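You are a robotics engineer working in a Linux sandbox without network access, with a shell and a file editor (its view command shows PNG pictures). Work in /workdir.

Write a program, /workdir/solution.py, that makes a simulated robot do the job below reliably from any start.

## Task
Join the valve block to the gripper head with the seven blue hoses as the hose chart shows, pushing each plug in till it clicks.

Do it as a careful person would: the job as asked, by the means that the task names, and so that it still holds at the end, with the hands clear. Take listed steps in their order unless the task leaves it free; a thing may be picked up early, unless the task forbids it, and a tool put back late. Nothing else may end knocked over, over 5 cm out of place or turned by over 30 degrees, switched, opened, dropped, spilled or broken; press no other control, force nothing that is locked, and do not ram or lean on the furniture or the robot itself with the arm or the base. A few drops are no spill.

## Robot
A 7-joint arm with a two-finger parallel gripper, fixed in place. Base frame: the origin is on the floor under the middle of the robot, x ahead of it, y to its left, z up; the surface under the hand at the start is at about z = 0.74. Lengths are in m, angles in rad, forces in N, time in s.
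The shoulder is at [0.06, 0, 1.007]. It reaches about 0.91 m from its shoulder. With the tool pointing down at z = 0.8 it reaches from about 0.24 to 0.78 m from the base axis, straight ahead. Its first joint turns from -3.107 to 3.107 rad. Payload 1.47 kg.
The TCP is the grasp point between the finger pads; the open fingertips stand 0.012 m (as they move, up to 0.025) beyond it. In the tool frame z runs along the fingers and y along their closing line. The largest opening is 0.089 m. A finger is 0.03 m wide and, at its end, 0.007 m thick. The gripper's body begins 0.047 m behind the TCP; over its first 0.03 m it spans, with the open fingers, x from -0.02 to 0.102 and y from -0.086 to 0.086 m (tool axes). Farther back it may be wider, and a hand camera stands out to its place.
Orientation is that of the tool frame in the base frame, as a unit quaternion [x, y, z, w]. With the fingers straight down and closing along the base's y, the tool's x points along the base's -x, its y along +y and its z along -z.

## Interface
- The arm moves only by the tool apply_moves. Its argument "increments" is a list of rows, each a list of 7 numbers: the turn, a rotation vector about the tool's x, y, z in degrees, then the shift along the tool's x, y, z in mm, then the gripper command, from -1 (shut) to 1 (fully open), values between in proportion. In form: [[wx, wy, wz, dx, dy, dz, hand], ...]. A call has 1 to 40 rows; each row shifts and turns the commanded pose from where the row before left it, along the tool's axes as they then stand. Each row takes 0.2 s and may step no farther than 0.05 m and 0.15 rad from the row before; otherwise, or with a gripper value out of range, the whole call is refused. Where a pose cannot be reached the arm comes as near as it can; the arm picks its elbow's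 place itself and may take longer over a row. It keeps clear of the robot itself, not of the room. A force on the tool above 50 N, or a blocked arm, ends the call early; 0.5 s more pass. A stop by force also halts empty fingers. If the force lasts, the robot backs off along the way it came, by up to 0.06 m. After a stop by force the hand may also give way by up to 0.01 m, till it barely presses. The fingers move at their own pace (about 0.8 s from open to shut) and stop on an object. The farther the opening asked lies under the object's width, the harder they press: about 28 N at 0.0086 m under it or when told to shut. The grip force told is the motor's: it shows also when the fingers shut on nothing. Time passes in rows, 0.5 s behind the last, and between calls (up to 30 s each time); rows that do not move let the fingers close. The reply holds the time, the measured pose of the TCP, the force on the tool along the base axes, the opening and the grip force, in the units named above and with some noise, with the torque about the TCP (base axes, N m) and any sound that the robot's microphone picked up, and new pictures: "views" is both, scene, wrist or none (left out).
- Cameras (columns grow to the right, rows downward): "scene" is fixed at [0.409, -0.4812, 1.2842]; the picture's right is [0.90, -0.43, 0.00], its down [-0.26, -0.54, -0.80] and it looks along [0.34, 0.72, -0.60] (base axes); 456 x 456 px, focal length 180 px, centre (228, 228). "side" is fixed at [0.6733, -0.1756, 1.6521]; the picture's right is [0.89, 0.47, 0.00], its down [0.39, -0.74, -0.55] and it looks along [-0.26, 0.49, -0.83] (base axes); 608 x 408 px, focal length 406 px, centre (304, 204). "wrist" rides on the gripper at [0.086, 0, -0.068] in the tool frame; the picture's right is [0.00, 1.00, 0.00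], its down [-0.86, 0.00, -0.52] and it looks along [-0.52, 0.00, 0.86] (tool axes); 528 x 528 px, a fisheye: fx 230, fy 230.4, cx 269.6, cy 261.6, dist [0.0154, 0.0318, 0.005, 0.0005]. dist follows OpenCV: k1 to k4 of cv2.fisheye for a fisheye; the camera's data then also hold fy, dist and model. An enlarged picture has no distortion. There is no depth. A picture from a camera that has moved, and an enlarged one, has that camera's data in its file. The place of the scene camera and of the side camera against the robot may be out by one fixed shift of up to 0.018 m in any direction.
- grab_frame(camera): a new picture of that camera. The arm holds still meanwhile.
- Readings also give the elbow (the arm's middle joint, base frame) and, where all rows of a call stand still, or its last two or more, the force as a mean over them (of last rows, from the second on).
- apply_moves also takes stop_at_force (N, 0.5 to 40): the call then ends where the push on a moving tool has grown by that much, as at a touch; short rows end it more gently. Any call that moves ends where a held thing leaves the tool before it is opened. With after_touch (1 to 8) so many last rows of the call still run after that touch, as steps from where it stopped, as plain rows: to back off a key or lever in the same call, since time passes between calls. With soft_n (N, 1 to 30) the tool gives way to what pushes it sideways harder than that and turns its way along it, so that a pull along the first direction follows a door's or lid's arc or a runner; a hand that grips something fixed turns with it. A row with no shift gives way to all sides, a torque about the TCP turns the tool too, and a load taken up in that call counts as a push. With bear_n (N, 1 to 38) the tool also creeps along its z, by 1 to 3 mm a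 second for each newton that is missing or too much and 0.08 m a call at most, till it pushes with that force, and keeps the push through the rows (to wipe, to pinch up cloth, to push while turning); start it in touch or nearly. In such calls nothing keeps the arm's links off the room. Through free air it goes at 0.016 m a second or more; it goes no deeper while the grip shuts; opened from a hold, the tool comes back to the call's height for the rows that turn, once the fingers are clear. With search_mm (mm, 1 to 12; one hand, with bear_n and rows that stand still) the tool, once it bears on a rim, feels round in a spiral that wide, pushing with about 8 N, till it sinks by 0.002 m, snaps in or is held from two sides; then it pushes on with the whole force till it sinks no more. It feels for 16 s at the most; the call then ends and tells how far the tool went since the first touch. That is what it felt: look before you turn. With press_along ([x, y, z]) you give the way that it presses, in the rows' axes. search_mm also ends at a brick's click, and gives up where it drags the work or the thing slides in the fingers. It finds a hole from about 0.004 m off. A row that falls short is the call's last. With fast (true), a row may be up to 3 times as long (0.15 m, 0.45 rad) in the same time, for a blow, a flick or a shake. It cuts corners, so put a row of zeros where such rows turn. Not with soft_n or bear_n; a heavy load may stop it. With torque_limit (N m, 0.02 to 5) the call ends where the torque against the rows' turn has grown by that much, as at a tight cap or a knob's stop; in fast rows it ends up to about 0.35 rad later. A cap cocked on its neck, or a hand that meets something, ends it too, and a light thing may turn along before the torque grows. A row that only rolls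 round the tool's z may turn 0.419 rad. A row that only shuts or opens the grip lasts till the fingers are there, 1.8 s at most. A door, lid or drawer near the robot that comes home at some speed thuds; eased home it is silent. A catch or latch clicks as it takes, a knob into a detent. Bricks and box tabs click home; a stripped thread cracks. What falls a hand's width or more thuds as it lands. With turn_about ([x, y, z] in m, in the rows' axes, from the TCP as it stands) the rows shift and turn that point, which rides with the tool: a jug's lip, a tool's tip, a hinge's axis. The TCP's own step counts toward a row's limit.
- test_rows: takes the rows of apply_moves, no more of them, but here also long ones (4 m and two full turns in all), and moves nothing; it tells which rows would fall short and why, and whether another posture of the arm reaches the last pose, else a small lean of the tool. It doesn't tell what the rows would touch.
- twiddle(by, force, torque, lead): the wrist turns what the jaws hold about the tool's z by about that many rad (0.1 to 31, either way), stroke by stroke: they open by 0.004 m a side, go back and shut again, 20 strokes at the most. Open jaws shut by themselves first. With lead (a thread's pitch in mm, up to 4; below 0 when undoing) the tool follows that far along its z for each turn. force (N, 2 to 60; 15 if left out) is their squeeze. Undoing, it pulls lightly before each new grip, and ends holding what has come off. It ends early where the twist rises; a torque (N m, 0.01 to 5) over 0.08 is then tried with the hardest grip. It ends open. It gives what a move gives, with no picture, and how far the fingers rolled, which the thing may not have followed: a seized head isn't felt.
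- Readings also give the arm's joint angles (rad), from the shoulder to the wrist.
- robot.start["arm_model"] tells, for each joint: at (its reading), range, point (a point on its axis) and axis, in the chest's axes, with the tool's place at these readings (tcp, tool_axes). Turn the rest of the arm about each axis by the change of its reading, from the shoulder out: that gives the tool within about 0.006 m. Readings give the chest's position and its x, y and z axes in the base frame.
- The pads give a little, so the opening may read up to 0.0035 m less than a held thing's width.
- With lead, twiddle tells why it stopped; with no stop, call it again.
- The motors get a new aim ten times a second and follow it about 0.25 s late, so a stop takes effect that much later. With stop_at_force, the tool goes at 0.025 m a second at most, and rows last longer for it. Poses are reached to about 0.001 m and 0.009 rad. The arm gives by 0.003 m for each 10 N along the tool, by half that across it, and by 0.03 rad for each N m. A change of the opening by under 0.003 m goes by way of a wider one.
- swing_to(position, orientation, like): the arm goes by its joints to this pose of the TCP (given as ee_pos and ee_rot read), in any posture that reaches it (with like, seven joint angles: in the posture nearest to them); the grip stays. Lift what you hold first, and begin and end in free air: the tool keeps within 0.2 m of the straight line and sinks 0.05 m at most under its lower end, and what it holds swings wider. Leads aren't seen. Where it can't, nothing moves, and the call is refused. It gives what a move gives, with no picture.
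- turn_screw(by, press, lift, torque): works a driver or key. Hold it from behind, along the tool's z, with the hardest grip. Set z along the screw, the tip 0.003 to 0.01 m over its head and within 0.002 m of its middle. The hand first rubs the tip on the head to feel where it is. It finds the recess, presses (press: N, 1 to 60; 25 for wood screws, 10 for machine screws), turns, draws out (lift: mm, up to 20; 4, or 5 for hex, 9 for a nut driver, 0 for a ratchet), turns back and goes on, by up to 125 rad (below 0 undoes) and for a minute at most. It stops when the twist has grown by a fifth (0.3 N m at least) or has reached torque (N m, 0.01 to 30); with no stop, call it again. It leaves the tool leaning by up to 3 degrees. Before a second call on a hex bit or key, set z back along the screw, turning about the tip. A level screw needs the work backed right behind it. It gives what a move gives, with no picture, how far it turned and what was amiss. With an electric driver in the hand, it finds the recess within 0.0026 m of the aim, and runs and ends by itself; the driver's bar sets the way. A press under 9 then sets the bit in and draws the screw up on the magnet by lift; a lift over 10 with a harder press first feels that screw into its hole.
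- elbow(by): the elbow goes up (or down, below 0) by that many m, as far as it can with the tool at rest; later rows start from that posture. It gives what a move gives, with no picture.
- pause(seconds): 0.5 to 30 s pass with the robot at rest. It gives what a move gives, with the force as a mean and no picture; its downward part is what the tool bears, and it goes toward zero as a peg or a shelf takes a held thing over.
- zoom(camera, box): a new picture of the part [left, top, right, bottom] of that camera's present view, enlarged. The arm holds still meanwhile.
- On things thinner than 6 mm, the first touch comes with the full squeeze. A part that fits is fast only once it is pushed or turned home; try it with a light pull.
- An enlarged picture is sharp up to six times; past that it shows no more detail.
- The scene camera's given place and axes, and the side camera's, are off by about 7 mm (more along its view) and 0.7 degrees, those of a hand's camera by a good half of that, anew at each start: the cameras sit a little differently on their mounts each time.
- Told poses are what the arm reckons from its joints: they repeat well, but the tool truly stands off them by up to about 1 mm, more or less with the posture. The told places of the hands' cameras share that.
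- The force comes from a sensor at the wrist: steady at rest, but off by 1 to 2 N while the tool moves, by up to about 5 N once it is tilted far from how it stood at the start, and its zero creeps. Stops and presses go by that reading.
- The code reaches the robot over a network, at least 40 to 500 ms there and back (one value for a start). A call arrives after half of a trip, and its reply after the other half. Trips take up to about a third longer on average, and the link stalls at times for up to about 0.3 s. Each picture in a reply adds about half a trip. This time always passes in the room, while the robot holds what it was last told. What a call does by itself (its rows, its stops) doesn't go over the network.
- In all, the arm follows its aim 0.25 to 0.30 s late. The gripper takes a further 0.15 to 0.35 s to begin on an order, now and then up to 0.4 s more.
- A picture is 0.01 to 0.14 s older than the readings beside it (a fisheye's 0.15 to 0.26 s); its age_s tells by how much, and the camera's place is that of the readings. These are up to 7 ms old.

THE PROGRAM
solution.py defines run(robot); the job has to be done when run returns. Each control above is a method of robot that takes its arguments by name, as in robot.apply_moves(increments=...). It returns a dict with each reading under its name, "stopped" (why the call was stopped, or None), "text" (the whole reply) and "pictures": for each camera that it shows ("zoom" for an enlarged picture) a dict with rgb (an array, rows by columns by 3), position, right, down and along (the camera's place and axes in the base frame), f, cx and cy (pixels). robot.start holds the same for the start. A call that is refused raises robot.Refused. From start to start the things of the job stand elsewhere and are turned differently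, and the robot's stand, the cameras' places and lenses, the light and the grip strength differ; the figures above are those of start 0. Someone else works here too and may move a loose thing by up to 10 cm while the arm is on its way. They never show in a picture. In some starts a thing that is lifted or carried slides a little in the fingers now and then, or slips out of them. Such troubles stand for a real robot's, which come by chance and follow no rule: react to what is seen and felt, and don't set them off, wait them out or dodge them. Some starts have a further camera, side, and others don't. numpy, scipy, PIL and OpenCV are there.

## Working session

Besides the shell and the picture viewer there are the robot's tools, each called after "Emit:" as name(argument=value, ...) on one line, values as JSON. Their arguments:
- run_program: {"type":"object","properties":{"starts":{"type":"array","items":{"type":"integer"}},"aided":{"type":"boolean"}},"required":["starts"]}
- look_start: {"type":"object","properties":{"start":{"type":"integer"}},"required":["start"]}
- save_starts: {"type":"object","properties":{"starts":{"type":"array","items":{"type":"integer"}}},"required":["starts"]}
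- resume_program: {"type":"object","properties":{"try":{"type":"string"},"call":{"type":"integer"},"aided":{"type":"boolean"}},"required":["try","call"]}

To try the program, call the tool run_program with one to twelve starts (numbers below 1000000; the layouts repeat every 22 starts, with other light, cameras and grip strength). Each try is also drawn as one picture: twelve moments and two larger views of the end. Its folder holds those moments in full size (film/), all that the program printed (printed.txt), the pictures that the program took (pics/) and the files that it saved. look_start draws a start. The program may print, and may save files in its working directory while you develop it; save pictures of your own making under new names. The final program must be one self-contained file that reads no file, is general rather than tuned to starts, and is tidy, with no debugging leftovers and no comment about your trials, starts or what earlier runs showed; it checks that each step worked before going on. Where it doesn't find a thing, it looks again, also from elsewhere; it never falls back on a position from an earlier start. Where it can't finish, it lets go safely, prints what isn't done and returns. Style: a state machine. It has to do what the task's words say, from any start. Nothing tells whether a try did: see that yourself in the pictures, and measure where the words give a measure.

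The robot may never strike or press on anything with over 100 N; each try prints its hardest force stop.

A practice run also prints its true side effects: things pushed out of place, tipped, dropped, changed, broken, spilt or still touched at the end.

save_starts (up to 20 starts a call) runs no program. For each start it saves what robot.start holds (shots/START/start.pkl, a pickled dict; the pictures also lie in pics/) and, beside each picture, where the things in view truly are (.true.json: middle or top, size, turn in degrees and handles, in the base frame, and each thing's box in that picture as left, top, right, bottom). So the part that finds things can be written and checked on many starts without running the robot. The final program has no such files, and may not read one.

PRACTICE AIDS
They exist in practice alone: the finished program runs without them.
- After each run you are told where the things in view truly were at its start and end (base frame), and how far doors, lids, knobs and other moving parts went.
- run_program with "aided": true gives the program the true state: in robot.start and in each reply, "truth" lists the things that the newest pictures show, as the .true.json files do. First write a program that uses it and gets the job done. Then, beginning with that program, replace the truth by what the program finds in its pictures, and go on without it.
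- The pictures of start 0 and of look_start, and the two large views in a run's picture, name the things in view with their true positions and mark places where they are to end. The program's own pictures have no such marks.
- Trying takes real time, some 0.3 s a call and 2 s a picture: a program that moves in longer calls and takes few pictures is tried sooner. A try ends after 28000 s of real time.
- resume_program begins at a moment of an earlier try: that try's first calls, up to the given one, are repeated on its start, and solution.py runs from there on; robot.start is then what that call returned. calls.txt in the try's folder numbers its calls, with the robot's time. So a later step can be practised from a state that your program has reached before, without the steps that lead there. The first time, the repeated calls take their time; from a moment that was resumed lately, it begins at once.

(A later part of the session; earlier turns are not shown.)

```bash
cd /workdir && cat src/p9_job.py
```

```text
# --------------------------------------------------------------------------- the job

SAFE_Z = TABLE_Z + 0.12           # with the TCP this high, the hand's body clears the blocks
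VIEWPOINTS = [(0.0, 0.2), (0.08, 0.16), (-0.08, 0.16), (0.0, 0.12)]
MOST_LOOKS = 24                   # for one port


def reachable(pose):
    """The pose, drawn toward the shoulder if the arm cannot stretch that far."""
    return pose.moved(min(0.0, 1.2 * (pose.spare_reach() - 0.003)) * heading(bearing(pose.p)))


def camera_pose(eye, yaw, tilt):
    """The pose that puts the camera there, or a little farther out where that is cramped."""
    radius = np.linalg.norm((eye - SHOULDER)[:2])
    if abs(wrap(yaw - bearing(eye))) < 1.2:
        eye = eye + max(0.0, 0.39 - radius) * heading(bearing(eye))
    return Pose.placing(CAMERA_AT, eye, tool_axes(yaw, np.radians(tilt)))


def port_name(port):
    return "ABCDEFG"[port[1]] if port[0] == HEAD else str(port[1] + 1)


class Job:
    """The state machine.  Each state is a method that returns the next one."""

    def __init__(self, robot):
        self.robot = robot
        self.arm = Arm(robot)
        self.bench = self.labels = self.chart = None
        self.table, self.plugs = None, []
        self.port = self.wanted = None    # the port to fill next, and the plug for it
        self.plug = self.clutter = None   # the plug that is handled, and what lies around it
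        self.grip = self.held = None      # how it is taken, and its pose in the tool frame
        self.tried = []                   # the grips tried since a port was last filled
        self.looks = 0                    # and the looks taken since then

    # ----- finding the blocks and the chart

    def find_blocks(self):
        arm = self.arm
        rough = find_hose_bundle(arm.first_view)
        way = bearing(rough.centre if rough else arm.pose.p)
        for turn in (0.0, 0.5, -0.5, 1.0, -1.0, 1.6, -1.6):
            eye = at_height(SHOULDER + 0.42 * heading(way + turn), TABLE_Z + 0.48)
            arm.swing(camera_pose(eye, way + turn, 15))
            arm.rest()
            rough = find_hose_bundle(arm.picture())
            if rough is None:
                continue
            arm.move(camera_pose(rough.spot(0, 0.02, TABLE_Z + 0.48), rough.yaw, 20), settle=1)
            views = [arm.zoom(patch(rough.spot(right, -0.15, TABLE_Z + PORT_HEIGHT), rough.right,
                                    rough.inward, 0.19, 0.15)) for right in (-0.34, 0, 0.34)]
            blocks = find_port_rows(views, rough)
            if len(blocks) == 2 and self.measure(blocks):
                return self.study_chart
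        raise GiveUp("the valve block and the gripper head were not found")

    def measure(self, blocks):
        """Places the ports exactly, from the front and with the hand turned round."""
        arm, sightings, self.labels = self.arm, [], []

        def sight(block):
            views = [arm.zoom(patch(block.centre + 0.012 * UP + right * block.right, block.right,
                                    UP, 0.08, 0.032)) for right in (-0.065, 0.065)]
            found = [(view, block, find_nuts(view, block)) for view in views]
            sightings.extend(sighting for sighting in found if sighting[2])
            return views

        fronts = []
        for block in blocks:
            arm.move(camera_pose(block.spot(0, 0.16, TABLE_Z + 0.25), block.yaw, 20), settle=1)
            fronts.append(sight(block))
        arm.set_opening(0.014)
        for block, turn in zip(blocks[::-1], (-2.2, 2.2)):
            eye = block.spot(0, 0.17, TABLE_Z + 0.26)
            twist = np.clip(wrap(block.yaw - bearing(eye)) + turn, -2.5, 2.5)
            arm.swing(camera_pose(eye, bearing(eye) + twist, 5))
            arm.rest()
            sight(block)
        counts = [sum(len(nuts) for _, seen, nuts in sightings if seen is block) for block in blocks]
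        if min(counts) < PORTS or calibrate(arm.mount, blocks, sightings) > 0.001:
            arm.mount[:] = 0
            return False
        self.bench = Bench(*blocks)
        self.labels = [port_labels(views, block) for views, block in zip(fronts, blocks)]
        log('mount', arm.mount, counts, 'shoulder', self.bench.local(SHOULDER))  #DBG
        return True

    def study_chart(self):
        arm, bench = self.arm, self.bench
        grid = chart_grid(bench)
        for right, out in ((0, 0.07), (-0.12, 0.03), (0.12, 0.03), (0, 0.12)):
            arm.swing(camera_pose(bench.spot(right, out, TABLE_Z + 0.51), bench.yaw, 50))
            arm.rest()
            wide = arm.zoom(patch(bench.spot(right, -0.25, TABLE_Z + 0.21), bench.right, UP, 0.33, 0.05))
            cells = [middle + side * half for middle, half in find_dashes(wide, grid) for side in (-6, 6)]
            if cells:
                self.chart = (read_chart(arm.zoom(grid.points(cells)), grid, self.labels)
                              or read_chart(wide, grid, self.labels))
            if self.chart:
                print("Chart:", ", ".join(f"{port_name((VALVES, valve))}-{port_name((HEAD, head))}"
                                          for valve, head in enumerate(self.chart)))
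                return self.look
        raise GiveUp("the hose chart could not be read")

    # ----- looking and choosing

    def look(self):
        """Maps the table from above; each further look for the same port is from elsewhere."""
        arm, bench = self.arm, self.bench
        if self.looks >= MOST_LOOKS:
            raise GiveUp("no try helped any more")
        right, out = VIEWPOINTS[self.looks % len(VIEWPOINTS)]
        self.looks += 1
        self.rise()
        pose = camera_pose(bench.spot(right, out, TABLE_Z + 0.51), bench.yaw, 15)
        self.travel(pose)
        if arm.elbow_aside():
            arm.swing(pose)
        arm.rest()
        checkpoint(self)  #DBG
        views = [arm.zoom(patch(bench.spot(right, out, TABLE_Z), bench.right, bench.inward, half, 0.1))
                 for right, half in ((-0.39, 0.15), (-0.122, 0.128), (0.122, 0.128), (0.39, 0.15))
                 for out in (0.07, 0.26)]
        self.table = TableMap(views, Grid.around(bench.spot(0, 0.16, TABLE_Z + 0.003), bench.right,
                                                 -bench.inward, 1.1, 0.44, 0.0005))
        dump('over', bench=bench, views=views, chart=self.chart)  #DBG
        self.plugs = read_table(self.table, bench, self.plugs)
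        report(self)  #DBG
        return self.choose

    def choose(self):
        bench = self.bench
        order = [(VALVES, k) for k in reversed(range(PORTS))] + [(HEAD, k) for k in range(PORTS)]
        empty = [port for port in order if port not in bench.filled]
        if not empty:
            return self.finish
        self.port = empty[0]
        self.wanted = plug = self.next_for_valves() if self.port[0] == VALVES else self.next_for_head()
        log('WANT', port_name(self.port), plug and bench.local(plug.centre), plug and plug.sure)  #DBG
        for other in self.at_risk():
            if len(self.tried) < 10 and (state := self.plan_shift(other)):
                return state
        if plug is None:
            return self.look
        doubtful = self.port[0] == HEAD and plug.sure < 0.6 * UNLIKELY * (1 - (self.looks / 20) ** 2)
        if doubtful and self.looks < 3:
            return self.look
        clutter = Clutter(self.plugs, plug)
        grip = None if doubtful else self.best(seating_grips(bench, clutter, plug, self.port))
        if grip is None or grip.cost > 1.3 + 0.4 * len(self.tried):
            neighbours = [] if grip else self.in_the_way(plug)
            for other in [plug] + neighbours if len(self.tried) % 4 < 3 else neighbours + [plug]:
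                if state := self.plan_shift(other):
                    return state
        if grip is None:
            return self.look
        self.plug, self.clutter, self.grip = plug, clutter, grip
        return self.take

    def next_for_valves(self):
        """The left end of a loose hose: one that is easy to take, whose hose will lie well, and
        that leaves the others time to be taken before hoses come to lie over them."""
        bench = self.bench
        mouth = bench.plug_before(self.port).centre

        def effort(plug):
            grip = self.best(seating_grips(bench, Clutter(self.plugs, plug), plug, self.port))
            rights = sorted(bench.local(other.centre)[0] for other in left if other is not plug)[::-1]
            buried = sum(max(0.0, right + turn * PORT_PITCH + 0.06 - bench.right_of(self.port))
                         for turn, right in enumerate(rights))
            return (min(grip.cost if grip else 3, 3) + 3 * (plug.sure < 0.5 * UNLIKELY) + 120 * buried
                    - 12 * math.dist(plug.hose[-1], mouth))

        free = [plug for plug in self.plugs if plug.port is None
                and not (plug.mate and plug.mate.port and plug.mate.port[0] == VALVES)]
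        half_done = [plug for plug in free if plug.mate and plug.mate.port]
        for plug in half_done:
            if plug.mate.port == (HEAD, self.chart[self.port[1]]):
                return plug
        free = [plug for plug in free if plug not in half_done]
        left = [plug for plug in free if (plug.hose[-1] - plug.centre) @ bench.right > 0]
        return min(left or free, key=effort, default=None)

    def next_for_head(self):
        """The free end of the hose that the chart names."""
        valve = (VALVES, self.chart.index(self.port[1]))
        plug = next(plug for plug in self.plugs if plug.port == valve).mate
        return plug if plug and plug.port is None else None

    def at_risk(self):
        """The plugs to move before the port is filled: first those that may go over the table's
        edge, then those that its hose would shut in; each time the outermost first."""
        bench = self.bench
        mouth = bench.right_of(self.port)

        def shut_in(plug):
            right, out, _ = bench.local(plug.centre)
            if plug is not self.wanted and bench.under_hoses(plug.centre, [self.port]):
                return True
            return (out < 0.06 and 0 < right / mouth < 1 + 0.12 / abs(mouth)
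                    and not seating_grips(bench, Clutter([plug], plug), plug, self.port))

        loose = sorted((plug for plug in self.plugs if plug.port is None),
                       key=lambda plug: -bench.local(plug.centre)[1] - overhang(bench, plug)[1])
        return ([plug for plug in loose if bench.at_brink(plug) and (plug.hidden or plug is not self.wanted)]
                + [plug for plug in loose if shut_in(plug)])

    def in_the_way(self, plug):
        """The loose plugs whose bodies or hoses come close to this one, the closest first."""
        def distance(other):
            line = np.vstack([other.at(np.array([PLUG_TIP, 0])), other.hose[:len(other.hose) * 2 // 3]])
            return np.linalg.norm((line - plug.at(GRIP_ALONG))[:, :2], axis=1).min()

        return sorted((other for other in self.plugs
                       if other is not plug and other.port is None and distance(other) < 0.035),
                      key=distance)

    def best(self, grips):
        """The cheapest grip; those that were tried to no avail count as dearer."""
        for grip in grips:
            grip.cost += sum(0.7 * (math.dist(grip.pose.p, old.pose.p) < 0.012)
                             * (1 + (abs(grip.pose.axes - old.pose.axes).max() < 0.06))
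                             for old in self.tried)
        return min(grips, key=lambda grip: grip.cost, default=None)

    def plan_shift(self, plug):
        """The state that brings this plug to a better place, or None."""
        clutter = Clutter(self.plugs, plug)
        ways = [(self.best(grips(self.bench, clutter, plug)), state) for grips, state in (
            (shifting_grips, self.shift_by_plug), (hose_grips, self.shift_by_hose), (rakes, self.rake))]
        log('shift', self.bench.local(plug.centre), [(s.__name__, g and round(g.cost, 2)) for g, s in ways])  #DBG
        ways = [way for way in ways if way[0]]
        if not ways:
            return None
        self.plug, self.clutter = plug, clutter
        self.grip, state = min(ways, key=lambda way: way[0].cost)
        return state

    # ----- moving

    def travel(self, pose):
        """Goes to the pose through free air."""
        arm = self.arm
        if not arm.move(*turning_path(arm.pose, pose)) or math.dist(arm.pose.p, pose.p) > 0.01:
            log('travel fell short', pose.p, pose.spare_reach())  #DBG
            self.rise()
            arm.swing(reachable(Pose(at_height(pose.p, max(pose.p[2], SAFE_Z + 0.08)), pose.axes)))
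            arm.move(pose)

    def rise(self):
        """Goes up till the whole hand but the fingers is above the blocks."""
        arm = self.arm
        if arm.pose.p[2] < SAFE_Z:
            arm.move(reachable(Pose(at_height(arm.pose.p, SAFE_Z + 0.01), arm.pose.axes)))

    def hover(self, pose):
        """Comes down to the pose from above."""
        self.travel(reachable(Pose(at_height(pose.p, SAFE_Z + 0.01), pose.axes)))
        self.arm.move(pose, settle=2)
        if math.dist(self.arm.pose.p, pose.p) > 0.004:
            raise Trouble("the arm does not get there")

    def lead(self, goal, lift, hose=HOSE_LENGTH):
        """Carries what is held to the goal: up, across and down, as low as the blocks allow, and
        without tugging at the other plug, which is that much hose away."""
        arm, mate = self.arm, self.plug.mate

        def slack(pose):
            if mate and mate.port:
                away = pose.p - mate.at(-0.06)
                most = np.sqrt(max((hose - 0.04) ** 2 - away[2] ** 2, 0.05 ** 2))
                pose = pose.moved(min(0.0, most - np.linalg.norm(away[:2])) * unit(at_height(away, 0)))
            return reachable(pose)

        lowest = max(arm.pose.p[2], goal.p[2])
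        for z in np.linspace(lowest, max(lowest, SAFE_Z), 4) + lift:
            up, over = (slack(Pose(at_height(pose.p, z), pose.axes)) for pose in (arm.pose, goal))
            path = [slack(pose) for pose in turning_path(up, over, 6)]
            if all(self.bench.clearance(pose, RELEASE_OPENING) > 0.005 for pose in path[:-1]):
                break
        if not arm.move(up, *path, slack(goal), step=0.03, settle=1):
            raise Trouble("the arm was stopped on its way")

    def set_down(self, pose):
        """Lowers the fingertips till they touch the table at about this pose, and eases off."""
        arm = self.arm
        arm.move(pose.moved(0.012 * UP))
        for height in (0.0012, 0.0004, -0.0004, -0.0012, -0.002):
            before = arm.force[2]
            if not arm.move(pose.moved(height * UP), stop_at_force=3) or arm.force[2] - before > 1.5:
                break
        log('set down at', over_table(arm.pose, 0.01), arm.force)  #DBG
        if arm.pose.p[2] > pose.p[2] + 0.006:
            raise Trouble("the fingers met something")
        arm.move(Pose(at_height(pose.p, arm.pose.p[2] + 0.0006), pose.axes))

    # ----- taking a plug

    def close_look(self):
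        """Hovers over the plug and places it exactly."""
        arm, plug, grip = self.arm, self.plug, self.grip
        self.tried.append(grip)
        above = grip.pose.moved(0.045 * UP)
        arm.set_opening(0.036 if self.bench.allows(above, 0.036) else grip.opening)
        self.hover(above)
        view = arm.zoom(plug.box(0.018))
        doubt = (0.005, 0.005, 0.003, 0.2, 0.1)
        seen, share = locate_plug(view, [replace(plug, pitch=pitch) for pitch in (0, 0.13, -0.13)], doubt)
        if share < 0.65:
            raised = [replace(plug, pitch=pitch,
                              centre=along_sight(self.table.eye, plug.centre, plug.centre[2] + rise))
                      for rise in np.arange(0, 0.031, 0.006) for pitch in (0, 0.2, -0.2, 0.4, -0.4)]
            seen, share = locate_plug(view, [seen] + raised, doubt)
        log('hover fit', share, seen.centre - plug.centre, np.degrees([seen.yaw - plug.yaw, seen.pitch]))  #DBG
        dump('hover', view=view, plug=plug, seen=seen)  #DBG
        if share < 0.45:
            raise Trouble("the plug is not where it was")
        lying, lying_share = locate_plug(view, [plug], (0.005, 0.005, 0.0001, 0.2, 0.001))
        if seen.centre[2] < TABLE_Z + PLUG_RADIUS + 0.0025 and lying_share > share - 0.08:
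            seen = lying
        flat = along_sight(self.table.eye, seen.centre, plug.centre[2])
        return seen, self.clutter.shifted(flat - plug.centre)

    def close_on(self, grip):
        """Lowers the fingers round the plug and shuts them."""
        arm = self.arm
        log('grip', grip.cost, grip.opening, np.degrees(np.arcsin(grip.pose.axes[2, :2])), over_table(grip.pose, grip.opening))  #DBG
        arm.grip(grip.opening)
        arm.move(grip.pose.moved(0.018 * UP))
        arm.move(grip.pose, stop_at_force=4)
        if math.dist(arm.pose.p, grip.pose.p) > 0.0025:
            raise Trouble("the fingers did not get round the plug")
        arm.grip(0)
        self.grip, self.held = grip, in_hand(arm.pose, grip.plug)
        self.check_width()

    def check_width(self):
        if not -0.0025 < self.arm.width - self.grip.width < 0.0015:
            if self.arm.width < 0.002:
                self.held = None
            raise Trouble("the plug is not between the fingers")

    def check_hand(self):
        """Looks how the plug sits in the fingers, in case it has slid."""
        arm = self.arm
        self.check_width()
        axis = arm.pose.axes @ unit(self.held.axes[:, 0] * [1, 0, 1])
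        guess = Plug(arm.pose.to_room(self.held.p * [1, 0, 1]), yaw_of(axis), np.arcsin(axis[2]))
        view = arm.zoom(guess.box(0.009))
        doubt = (0.004, 0.001, 0.002, 0.02, 0.1)
        seen, share = locate_plug(view, [replace(guess, pitch=guess.pitch + turn)
                                         for turn in (0, 0.12, -0.12)], doubt)
        if share < 0.6:
            slid = [replace(guess, centre=guess.at(along), pitch=guess.pitch + turn)
                    for along in (-0.007, 0, 0.007) for turn in (0, 0.25, -0.25, 0.5, -0.5)]
            seen, share = locate_plug(view, [seen] + slid, doubt)
        log('in hand', share, arm.width, guess.frame.to_local(seen.centre), np.degrees([seen.yaw - guess.yaw, seen.pitch - guess.pitch]))  #DBG
        dump('hand', view=view, guess=guess, pose=arm.pose, seen=seen)  #DBG
        if share < 0.4:
            raise Trouble("the plug does not sit well in the fingers")
        moved = math.dist(seen.at(PLUG_TIP), guess.at(PLUG_TIP)) > 0.0025
        self.held = in_hand(arm.pose, seen if moved else guess)

    def take(self):
        seen, clutter = self.close_look()
        grip = self.best_now(seating_grips(self.bench, clutter, seen, self.port))
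        if grip is None or grip.cost > self.grip.cost + 1.0:
            return self.move_plug(seen, clutter)
        self.close_on(grip)
        return self.carry

    @staticmethod
    def best_now(grips):
        return min(grips, key=lambda grip: grip.cost, default=None)

    # ----- making room

    def shift_by_plug(self):
        return self.move_plug(*self.close_look())

    def move_plug(self, seen, clutter):
        grip = self.best_now(shifting_grips(self.bench, clutter, seen))
        if grip is None:
            raise Trouble("there is no room for the fingers")
        self.close_on(grip)
        return self.lay_down

    def shift_by_hose(self):
        arm, grip = self.arm, self.grip
        self.tried.append(grip)
        arm.set_opening(grip.opening)
        self.hover(grip.pose.moved(0.03 * UP))
        self.set_down(grip.pose.moved(hose_offset(arm, grip.pose)))
        arm.grip(0)
        if not 0.0015 < arm.width < 0.0055:
            raise Trouble("the hose is not between the fingers")
        self.held = in_hand(arm.pose, grip.plug)
        return self.lay_down

    def rake(self):
        """Draws a hose away from the block with the shut fingers."""
        arm, bench, pose = self.arm, self.bench, self.grip.pose
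        self.tried.append(self.grip)
        arm.set_opening(0)
        self.hover(pose.moved(0.02 * UP - 0.06 * pose.axes[:, 2]))
        arm.move(pose.moved(0.02 * UP - 0.008 * pose.axes[:, 2]), step=0.02)
        arm.move(pose.moved(0.02 * UP), stop_at_force=3)
        self.set_down(pose)
        stroke = 0.085 - bench.local(arm.pose.to_room([0, 0, FINGERTIP]))[1]
        arm.move(Pose(arm.pose.p - stroke * bench.inward, pose.axes), stop_at_force=8)
        arm.move(arm.pose.moved(0.004 * bench.inward + 0.02 * UP))
        return self.look

    def lay_down(self):
        """Lays what the fingers hold in a free place on the table, the plug first."""
        arm, bench, held = self.arm, self.bench, self.held
        self.held = None
        opening = round(arm.width + 0.008, 3)
        ports = bench.filled if self.plug is self.wanted else bench.filled | {self.port}
        place = resting_place(bench, self.clutter, self.plug, held, arm.pose.twist(), ports,
                              [grip.plug.centre for grip in self.tried])
        goal = carrying(held, place) if place else self.grip.pose
        log('lay down', place and bench.local(place.centre), place and np.degrees(wrap(place.yaw - bench.yaw)), abs(held.p[0]))  #DBG
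        goal = goal.moved(max(0.0005, 0.002 - over_table(goal, opening)) * UP)
        free = abs(held.p[0])
        droop = free ** 3 / (free ** 2 + 0.0105)
        landing = goal.moved(max(0.0, free - 0.09) * unit(at_height(goal.axes @ held.p, 0)) + droop * UP)
        self.lead(landing.moved(0.015 * UP), 0.015, HOSE_LENGTH - free)
        arm.move(goal.moved(0.015 * UP), step=0.02)
        arm.move(goal, stop_at_force=4)
        arm.grip(opening)
        if place:
            self.plug.centre, self.plug.yaw = place.centre, place.yaw
        return self.look

    # ----- plugging in

    def before_port(self, out):
        pose = self.bench.seating(self.port, self.held, slack=0.003)
        if pose is None:
            raise Trouble("the plug cannot be pushed home as it is held")
        return pose.moved((SEATED - out) * self.bench.blocks[self.port[0]].inward)

    def depth(self):
        """How far the held plug still is from being home."""
        return self.bench.blocks[self.port[0]].local(self.arm.pose.to_room(self.held.p))[1] - SEATED

    def press(self, force, rows, **options):
        """Pushes along the port (or pulls, below 0); tells whether a click was heard."""
        arm = self.arm
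        way = np.sign(force) * self.bench.blocks[self.port[0]].inward
        reply = arm.note(self.robot.apply_moves(increments=arm.still_rows(rows), bear_n=abs(force),
                                                press_along=(way @ arm.pose.axes).tolist(), **options))
        log('pressed', force, self.depth(), self.bench.plug_before(self.port).frame.to_local(arm.pose.to_room(self.held.p)))  #DBG
        return any(word in str(reply.get("heard", "")) for word in ("snap", "click"))

    def carry(self):
        arm = self.arm
        backward = -0.015 * at_height(arm.pose.axes[:, 0], 0)
        if self.bench.allows(arm.pose.moved(backward), RELEASE_OPENING, 0.001):
            arm.move(arm.pose.moved(backward + 0.01 * UP))
        self.lead(self.before_port(0.075), 0.035)
        return self.insert

    def insert(self):
        arm = self.arm
        for force, higher in ((20, 0.0), (26, -0.003), (32, 0.003)):
            self.check_hand()
            arm.move(self.before_port(0.036).moved(higher * UP), step=0.03)
            arm.move(self.before_port(0.027).moved(higher * UP))
            clicked = self.press(force, 3, search_mm=5)
            for _ in range(2):
                if not clicked and self.depth() < 0.011:
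                    clicked = self.press(force, 6)
            if clicked or self.depth() < 0.0015:
                home = self.depth()
                self.press(-4, 3)
                if self.depth() < home + 0.003 and arm.width > 0.0115:
                    return self.release
            if not arm.move(arm.pose.moved(-0.02 * self.bench.inward), stop_at_force=8) and clicked:
                return self.release
            arm.move(self.before_port(0.075), step=0.02, settle=1)
        raise Trouble(f"the plug did not click into port {port_name(self.port)}")

    def release(self):
        arm, bench = self.arm, self.bench
        bench.filled.add(self.port)
        seated = bench.plug_before(self.port)
        self.plug.centre, self.plug.yaw = seated.centre, seated.yaw
        self.held, self.tried, self.looks = None, [], 0
        arm.grip(RELEASE_OPENING)
        arm.move(arm.pose.moved(-0.03 * arm.pose.axes[:, 2] - 0.006 * bench.inward), step=0.02)
        return self.look

    # ----- trouble and the end

    def recover(self):
        """Lets go of whatever is held without dropping it."""
        arm = self.arm
        if self.held is not None and over_table(arm.pose, 0.014) > 0.01:
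            return self.lay_down
        self.held = None
        if arm.hand == -1 and arm.width > 0.001:
            arm.grip(arm.width + 0.008)
        if self.bench.local(arm.pose.p)[1] < 0.1 and arm.pose.p[2] < SAFE_Z:
            arm.move(arm.pose.moved(0.02 * UP - 0.005 * self.bench.inward))
        return self.look

    def finish(self):
        """Checks every hose against the chart."""
        joined = {plug.port: plug.mate and plug.mate.port for plug in self.plugs}
        wrong = [valve for valve, head in enumerate(self.chart) if joined[VALVES, valve] != (HEAD, head)]
        if not wrong:
            print("All seven hoses are joined as the chart shows; every plug held a light pull.")
            return None
        if self.looks < len(VIEWPOINTS):
            return self.look
        raise GiveUp("these valves' hoses do not seem to run as the chart shows: "
                     + ", ".join(port_name((VALVES, valve)) for valve in wrong))

    def give_up(self, why):
        print("Not done:", why)
        filled = self.bench.filled if self.bench else set()
        empty = [port for port in itertools.product((VALVES, HEAD), range(PORTS)) if port not in filled]
        print("Ports without a plug:", ", ".join(map(port_name, empty)) or "none")


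def hose_offset(arm, pose):
    """Looks down between the fingers: how far the hose lies to the side of where it should."""
    middle = at_height(pose.p, TABLE_Z + 0.004)
    grid = Grid.around(middle, pose.axes[:, 1], pose.axes[:, 0], 0.02, 0.024, 0.0002)
    image, _ = arm.zoom(patch(middle, grid.right, grid.down, 0.025, 0.025)).warp(grid)
    blue = blueness(image).mean(axis=0)
    asides = grid.offsets()[0][0]
    score = ndimage.gaussian_filter1d(blue - blue.min(), 6) * np.exp(-0.5 * (asides / 0.006) ** 2)
    log('hose offset', asides[np.argmax(score)], score.max())  #DBG
    if score.max() < 0.08:
        raise Trouble("the hose is not where it was")
    return asides[np.argmax(score)] * grid.right


def read_table(table, bench, earlier):
    """All plugs, seated and loose, with their hoses."""
    bench.edge = bench.local(table.edge)[1]
    bench.filled = {port for port in bench.filled if table.shows(bench.plug_before(port))}
    seated = [bench.plug_before(port) for port in sorted(bench.filled)]
    collars = [table.cells(plug.at(PLUG_TAIL)) for plug in seated]
    loose = [plug for plug in table.plugs()
             if all(math.dist(table.cells(plug.at(PLUG_TAIL)), collar) * table.grid.step > 0.008
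                    for collar in collars)
             and bench.local(plug.at(PLUG_TAIL))[1] < bench.edge
             and (bench.local(plug.at(PLUG_TAIL))[1] > 0 or abs(bench.local(plug.centre)[0]) > 0.38)]
    plugs = (seated + loose)[:2 * PORTS]
    log('plugs', len(seated), len(loose), [p.dbg for p in loose[-2:]])  #DBG
    if len(plugs) < PORTS:
        raise Trouble("the hoses do not show")
    trace_hoses(table, plugs, earlier)
    return plugs + hanging_ends(table, plugs)


def run(robot):
    LIVE[0] = True  #DBG
    job = Job(robot)
    state = job.find_blocks
    state = resume(job) or state  #DBG
    while state:
        log('STATE', state.__name__)  #DBG
        try:
            state = state()
        except Trouble as trouble:
            print("Trying anew:", trouble)
            log('TROUBLE', trouble)  #DBG
            state = job.recover
        except GiveUp as why:
            state = job.give_up(why)
```

```bash
cd /workdir && cat src/p0_dbg.py src/p1_base.py
```

```text
import pickle as _pk, time as _tm, numpy as _np  #DBG
_np.set_printoptions(precision=4, suppress=True, linewidth=220)  #DBG
_T0 = _tm.time(); _N = [0]; LIVE = [False]  #DBG
def log(*a):  #DBG
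    s = ' '.join('%.4f' % v if isinstance(v, (float, _np.floating)) else str(v) for v in a)  #DBG
    if not LIVE[0]: print(s); return  #DBG
    with open('log.txt', 'a') as f: f.write('%5.0f %s\n' % (_tm.time() - _T0, s))  #DBG
def _plain(o):  #DBG
    if isinstance(o, (list, tuple)): return type(o)(_plain(v) for v in o)  #DBG
    if isinstance(o, dict): return {k: _plain(v) for k, v in o.items()}  #DBG
    if hasattr(o, '__dict__') and not callable(o): return {'__c': type(o).__name__, **{k: _plain(v) for k, v in o.__dict__.items() if k not in ('smooth', 'robot', 'mate')}}  #DBG
    return o  #DBG
def dump(name, **k):  #DBG
    if not LIVE[0]: return  #DBG
    _N[0] += 1; n = 'd%03d_%s.pkl' % (_N[0], name); _pk.dump(_plain(k), open(n, 'wb')); log('DUMP', n)  #DBG
def _unplain(o):  #DBG
    if isinstance(o, (list, tuple)): return type(o)(_unplain(v) for v in o)  #DBG
    if isinstance(o, dict):  #DBG
        d = {k: _unplain(v) for k, v in o.items() if k != '__c'}  #DBG
        if '__c' not in o: return d  #DBG
        c = globals()[o['__c']]; x = c.__new__(c); x.__dict__.update(d); return x  #DBG
    return o  #DBG
def checkpoint(job):  #DBG
    log('CHECKPOINT t', job.arm.reply['t'])  #DBG
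    dump('state', bench=job.bench, chart=job.chart, mount=job.arm.mount, t=job.arm.reply['t'])  #DBG
RESUME = None  #DBG
def resume(job):  #DBG
    if RESUME is None or job.robot.start['t'] < 1: return None  #DBG
    d = _unplain(_pk.loads(bytes.fromhex(RESUME)))  #DBG
    job.bench, job.chart = d['bench'], d['chart']; job.arm.mount[:] = d['mount']; job.arm.set_opening(job.arm.width)  #DBG
    return job.look  #DBG
def report(job):  #DBG
    for k, p in enumerate(job.plugs):  #DBG
        m = job.plugs.index(p.mate) if p.mate else -1  #DBG
        if m > k or m < 0:  #DBG
            d = lambda q: port_name(q.port) if q.port else '(%.3f %.3f %4.0f)' % (*job.bench.local(q.centre)[:2], _np.degrees(wrap(q.yaw - job.bench.yaw)))  #DBG
            log('  HOSE', d(p), d(p.mate) if p.mate else '?', 'len %.3f cost %.1f sure %.1f alone %.1f' % (arc_lengths(p.hose)[-1], p.cost, p.sure, p.alone))  #DBG
"""Joins the valve block to the gripper head with seven hoses, as the hose chart shows.

Everything is found with the wrist camera.  One end of every hose goes into the valve
block, from the inner port outward; then the other ends go into the head, again from the
inner port outward, so that no plug has to be led round a hose that is already fast.
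"""
import copy
import heapq
import itertools
import math
from dataclasses import dataclass, field, replace
from functools import cached_property, lru_cache

import cv2
import numpy as np
from scipy import ndimage
from scipy.optimize import least_squares, linear_sum_assignment
from scipy.spatial import ConvexHull, cKDTree
from scipy.spatial.transform import Rotation

# The robot (m, rad).
UP = np.array([0.0, 0.0, 1.0])
SHOULDER = np.array([0.06, 0.0, 1.007])
WRIST_REACH = 0.636               # shoulder to wrist axis, nearly stretched
WRIST_BACK, WRIST_ASIDE = 0.247, 0.076
CAMERA_AT = np.array([0.086, 0.0, -0.068])
FULL_OPENING = 0.089
FINGERTIP = 0.025                 # beyond the TCP, fingers nearly shut
FINGER_HALF = 0.015
FINGER_THICK = 0.007
RELEASE_OPENING = 0.021
MOST_TWIST = 2.7

# The parts (m).
TABLE_Z = 0.74
PORTS = 7
PORT_PITCH = 0.04
PORT_HEIGHT = 0.048
NUT_FLATS, NUT_BORE, NUT_MIDDLE = 0.0091, 0.0066, 0.0008
VALVES, HEAD = 0, 1
# Boxes (low, high) to the right of a block's middle port, out from its face and over the table.
BLOCK_BOXES = [((-0.15, -0.08, 0), (0.15, 0, 0.098)), ((-0.14, -0.08, 0), (0.14, -0.004, 0.11)),
               ((-0.14, -0.08, 0), (0.14, -0.025, 0.127)), ((-0.25, -0.4, 0), (0.25, -0.11, 0.35))]
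HEAD_BOXES = [((-0.135, -0.08, 0), (-0.117, -0.002, 0.152)), ((0.117, -0.08, 0), (0.135, -0.002, 0.152))]
HOSE_RADIUS = 0.002
HOSE_LENGTH = 0.508
PLUG_RADIUS = 0.007
PLUG_TAIL, BODY_REAR, BODY_FRONT, PLUG_TIP = -0.0215, -0.0178, 0.0065, 0.0216
SEATED = 0.0075                   # from the port's mouth to the middle of a plug that is home

UNLIKELY = 12.0                   # costs are minus the logarithm of the odds


class Trouble(Exception):
    """A step did not work; the job goes on from a fresh look."""


class GiveUp(Exception):
    """The job cannot be finished."""


# --------------------------------------------------------------------------- geometry

def unit(v):
    v = np.asarray(v, float)
    return v / max(np.linalg.norm(v), 1e-12)


def heading(yaw):
    return np.array([np.cos(yaw), np.sin(yaw), 0.0])


def yaw_of(v):
    return float(np.arctan2(v[1], v[0]))


def wrap(angle):
    return (angle + np.pi) % (2 * np.pi) - np.pi


def bearing(point):
    return yaw_of(point - SHOULDER)


def at_height(point, z):
    return np.array([point[0], point[1], z])


def turned(rotvec):
    return Rotation.from_rotvec(rotvec).as_matrix()


def tool_axes(yaw, tilt=0.0, roll=0.0):
    """The camera's side faces yaw; the fingers lean that way by tilt, and leftward by roll."""
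    ahead = heading(yaw)
    x = ahead * np.cos(tilt) + UP * np.sin(tilt)
    z = ahead * np.sin(tilt) - UP * np.cos(tilt)
    return turned(ahead * roll) @ np.column_stack([x, np.cross(z, x), z])


@dataclass
class Pose:
    p: np.ndarray
    axes: np.ndarray

    @staticmethod
    def placing(local, point, axes):
        """The pose that brings a point of the tool frame to a point of the room."""
        return Pose(point - axes @ local, axes)

    def moved(self, shift):
        return Pose(self.p + shift, self.axes)

    def to_room(self, local):
        return self.p + np.asarray(local) @ self.axes.T

    def to_local(self, points):
        return (np.asarray(points) - self.p) @ self.axes

    def spare_reach(self):
        """How much farther the arm could stretch."""
        z = self.axes[:, 2]
        flange = self.p - WRIST_BACK * z - SHOULDER
        along = flange @ z
        across = np.linalg.norm(flange - along * z) - WRIST_ASIDE
        return WRIST_REACH - np.hypot(along, across)

    def twist(self):
        """About how far the last joint stands from its middle."""
        return wrap(yaw_of(self.axes[:, 0]) - bearing(self.p))


@dataclass
class Grid:
    """A raster on a plane in the room."""
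    corner: np.ndarray
    right: np.ndarray
    down: np.ndarray
    step: float
    shape: tuple

    @staticmethod
    def around(centre, right, down, width, height, step):
        cols, rows = int(round(width / step)) | 1, int(round(height / step)) | 1
        corner = centre - step * (cols // 2 * right + rows // 2 * down)
        return Grid(corner, right, down, step, (rows, cols))

    def points(self, cells=None):
        if cells is None:
            cells = np.dstack(np.meshgrid(np.arange(self.shape[1]), np.arange(self.shape[0])))
        return self.corner + self.step * np.asarray(cells) @ np.array([self.right, self.down])

    def cells(self, points):
        return (np.asarray(points) - self.corner) @ np.array([self.right, self.down]).T / self.step

    def offsets(self):
        """Each cell's place to the right of and below the middle."""
        rows, cols = self.shape
        return np.meshgrid((np.arange(cols) - cols // 2) * self.step,
                           (np.arange(rows) - rows // 2) * self.step)


# --------------------------------------------------------------------------- pictures

class View:
    """A picture and its camera.  mount holds the camera's offset (3) and turn (3) from where
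    the robot believes it to be; all wrist views share one such array."""

    def __init__(self, picture, mount):
        self.rgb = picture["rgb"]
        u, _, v = np.linalg.svd(np.column_stack([picture[k] for k in ("right", "down", "along")]))
        self.told = Pose(np.array(picture["position"], float), u @ v)
        self.focal = np.array([picture["f"], picture.get("fy", picture["f"])], float)
        self.centre = np.array([picture["cx"], picture["cy"]], float) - 0.5
        self.bend = picture["dist"] if picture.get("model") == "fisheye" else None
        self.mount = mount

    @property
    def pose(self):
        return Pose(self.told.to_room(self.mount[:3]), self.told.axes @ turned(self.mount[3:]))

    @cached_property
    def smooth(self):
        return blur(self.rgb.astype(np.float32), 0.7)

    def pixels_of_local(self, c):
        if self.bend is None:
            scale = 1.0 / np.maximum(c[..., 2], 1e-6)
        else:
            off_axis = np.maximum(np.hypot(c[..., 0], c[..., 1]), 1e-9)
            angle = np.arctan2(off_axis, c[..., 2])
            scale = angle * np.polyval([*self.bend[::-1], 1.0], angle * angle) / off_axis
        return self.centre + self.focal * c[..., :2] * scale[..., None]

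    def pixels(self, points):
        return self.pixels_of_local(self.pose.to_local(points))

    def slopes(self, pixels):
        """The lines of sight through the pixels, as right and down per unit of depth."""
        flat = (np.asarray(pixels, float) - self.centre) / self.focal
        if self.bend is None:
            return flat
        angles = np.linspace(0, 1.4, 141)
        bent = angles * np.polyval([*self.bend[::-1], 1.0], angles * angles)
        radius = np.maximum(np.linalg.norm(flat, axis=-1, keepdims=True), 1e-9)
        return flat * np.tan(np.interp(radius, bent, angles)) / radius

    def margin(self, pixels):
        """How far inside the picture these pixels lie."""
        rows, cols = self.rgb.shape[:2]
        u, v = pixels[..., 0], pixels[..., 1]
        return np.minimum(np.minimum(u, cols - 1 - u), np.minimum(v, rows - 1 - v))

    def warp(self, grid):
        """The picture laid onto the grid, and each cell's margin."""
        uv = np.clip(self.pixels(grid.points()), -9999, 9999).astype(np.float32)
        image = cv2.remap(self.rgb, uv, None, cv2.INTER_LINEAR, borderMode=cv2.BORDER_REPLICATE)
        return image.astype(np.float32), self.margin(uv)


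def along_sight(eye, points, z):
    """Where the lines of sight through the points reach the height z."""
    points = np.asarray(points, float)
    return eye + (points - eye) * ((z - eye[2]) / (points[..., 2] - eye[2]))[..., None]


def mosaic(views, grid):
    """Several pictures blended on the grid, and which cells they show."""
    total = np.zeros(grid.shape + (3,), np.float32)
    weights = np.zeros(grid.shape, np.float32)
    coarse = np.mgrid[0:grid.shape[1]:16, 0:grid.shape[0]:16].reshape(2, -1).T
    for view in views:
        inside = coarse[view.margin(view.pixels(grid.points(coarse))) > 0]
        if not len(inside):
            continue
        low = np.maximum(inside.min(axis=0) - 16, 0)
        part = np.s_[low[1]:inside[:, 1].max() + 16, low[0]:inside[:, 0].max() + 16]
        image, margin = view.warp(replace(grid, corner=grid.points(low), shape=weights[part].shape))
        shared = (margin > 0) & (weights[part] > 0)
        if shared.sum() > 500:
            so_far = total[part][shared][::7] / weights[part][shared][::7, None]
            image *= np.median((so_far + 5) / (image[shared][::7] + 5), axis=0)
        weight = np.square(np.square(np.clip(margin / 100, 0, None)))
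        total[part] += image * weight[..., None]
        weights[part] += weight
    return total / np.maximum(weights, 1e-30)[..., None], weights > 1e-12


def blur(image, sigma):
    return cv2.GaussianBlur(image, (0, 0), sigma)


def sample(image, cells):
    cells = np.asarray(cells)
    return ndimage.map_coordinates(image, [cells[..., 1], cells[..., 0]], order=1, mode="nearest")


def disc(radius):
    size = 2 * int(round(radius)) + 1
    return cv2.getStructuringElement(cv2.MORPH_ELLIPSE, (size, size))


def standing_out(image, radius):
    """What is higher than its surroundings and narrower than twice the radius (cells)."""
    size = 2 * int(radius) + 1
    return cv2.morphologyEx(image, cv2.MORPH_TOPHAT, np.ones((size, size), np.uint8))


def blueness(image):
    image = image.astype(np.float32)
    return (image[..., 2] - image[..., 0]) / (image[..., 2] + image[..., 0] + 30)


def peak(score):
    """The highest place (column, row), to a fraction of a cell, and its value."""
    row, col = np.unravel_index(np.argmax(score), score.shape)
    place = np.array([col, row], float)
    for k, (line, i) in enumerate(((score[row], col), (score[:, col], row))):
        if 0 < i < len(line) - 1:
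            place[k] += 0.5 * (line[i + 1] - line[i - 1]) / max(
                2 * line[i] - line[i - 1] - line[i + 1], 1e-9)
    return place, float(score[row, col])


# --------------------------------------------------------------------------- the arm

class Arm:
    """Moves by poses of the base frame, and takes the wrist camera's pictures."""

    def __init__(self, robot):
        self.robot = robot
        self.mount = np.zeros(6)
        self.hand = 1.0
        self.note(robot.start)
        self.first_view = View(robot.start["pictures"]["wrist"], self.mount)
        told = self.first_view.told
        self.camera = Pose(self.pose.to_local(told.p), self.pose.axes.T @ told.axes)

    def note(self, reply):
        self.pose = Pose(np.array(reply["ee_pos"], float),
                         Rotation.from_quat(reply["ee_rot"]).as_matrix())
        self.width = reply["width"]
        self.force = np.array(reply.get("mean force", reply["contact_force"]), float)
        self.reply = reply
        log('   .', reply['t'], self.pose.p, 'F', self.force, 'w', self.width, np.round(reply['joint angles'], 1), reply.get('heard', ''), reply.get('the tool went since the first touch', ''), (reply['stopped'] or '')[:70])  #DBG
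        return reply

    def set_opening(self, opening):
        """The opening that the next rows ask for."""
        self.hand = float(np.clip(2 * opening / FULL_OPENING - 1, -1, 1))

    def still_rows(self, count):
        return [[0.0] * 6 + [self.hand] for _ in range(count)]

    def rows(self, poses, step, turn):
        rows, here = [], self.pose
        for pose in poses:
            rotvec = Rotation.from_matrix(here.axes.T @ pose.axes).as_rotvec()
            shift = pose.p - here.p
            count = int(max(np.linalg.norm(shift) / step, np.linalg.norm(rotvec) / turn)) + 1
            for k in range(count):
                axes = here.axes @ turned(rotvec * k / count)
                row = np.r_[np.degrees(rotvec), 1000 * shift @ axes] / count
                rows.append(row.tolist() + [self.hand])
            here = pose
        return rows

    def move(self, *poses, step=0.045, turn=0.14, settle=0, **options):
        """Goes through the poses on straight lines; tells whether nothing stopped it."""
        rows = self.rows(poses, step, turn) + self.still_rows(settle)
        for first in range(0, len(rows), 40):
            reply = self.robot.apply_moves(increments=rows[first:first + 40], **options)
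            if self.note(reply)["stopped"]:
                return False
        return True

    def swing(self, pose):
        """Goes there through free air, ending with the elbow up."""
        like = [bearing(pose.p), 0.0, 0.0, 1.8, 0.0, 1.0, -float(pose.twist())]
        try:
            self.note(self.robot.swing_to(
                position=pose.p.tolist(), like=like,
                orientation=Rotation.from_matrix(pose.axes).as_quat().tolist()))
        except self.robot.Refused as why:
            log('swing refused', why)  #DBG
            self.move(*turning_path(self.pose, pose))

    def elbow_aside(self):
        return abs(self.reply["joint angles"][2]) > 0.25

    def grip(self, opening):
        self.set_opening(opening)
        self.rest()

    def rest(self, rows=1):
        self.note(self.robot.apply_moves(increments=self.still_rows(rows)))

    def picture(self):
        return View(self.robot.grab_frame(camera="wrist")["pictures"]["wrist"], self.mount)

    def zoom(self, points):
        """An enlarged picture that holds the points, as far as the camera sees them."""
        lens = self.first_view
        local = self.camera.to_local(self.pose.to_local(np.reshape(points, (-1, 3))))
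        local = (local - self.mount[:3]) @ turned(self.mount[3:])
        flat = np.clip(local[:, :2] / np.maximum(local[:, 2:], 1e-3), -2.2, 2.2)
        low, high = flat.min(0), flat.max(0)
        # The enlargement spans the box's undistorted corners: find the box that gives this span.
        wanted = np.r_[low, high]
        rough = lens.pixels_of_local(np.c_[flat, np.ones(len(flat))])
        rough = np.r_[rough.min(0), rough.max(0)]

        def miss(box):
            corners = lens.slopes(box[[[0, 1], [2, 1], [0, 3], [2, 3]]])
            return np.r_[np.r_[corners.min(0), corners.max(0)] - wanted, 2e-4 * (box - rough)]

        sides = least_squares(miss, rough, max_nfev=15).x
        size = lens.rgb.shape[0]
        start = np.clip(np.floor(sides[:2]), 0, size - 24)
        end = np.clip(np.ceil(sides[2:]) + 1, start + 24, size)
        reply = self.robot.zoom(camera="wrist", box=[int(v) for v in (*start, *end)])
        return View(reply["pictures"]["zoom"], self.mount)


def turning_path(start, end, least=1):
    """Poses from start to end that keep the last joint off its stops."""
    swept = end.twist() - start.twist() + wrap(bearing(end.p) - bearing(start.p))
    lean = Rotation.from_matrix(start.axes.T @ turned(-swept * UP) @ end.axes).as_rotvec()
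    count = max(int(abs(swept) / 1.2) + 1, least)
    return [Pose(start.p + (end.p - start.p) * k,
                 turned(k * swept * UP) @ start.axes @ turned(k * lean))
            for k in np.arange(1, count + 1) / count]


def patch(centre, right, down, half_width, half_height):
    """The corners of a rectangle."""
    return np.array([centre + a * half_width * right + b * half_height * down
                     for a in (-1, 1) for b in (-1, 1)])
```

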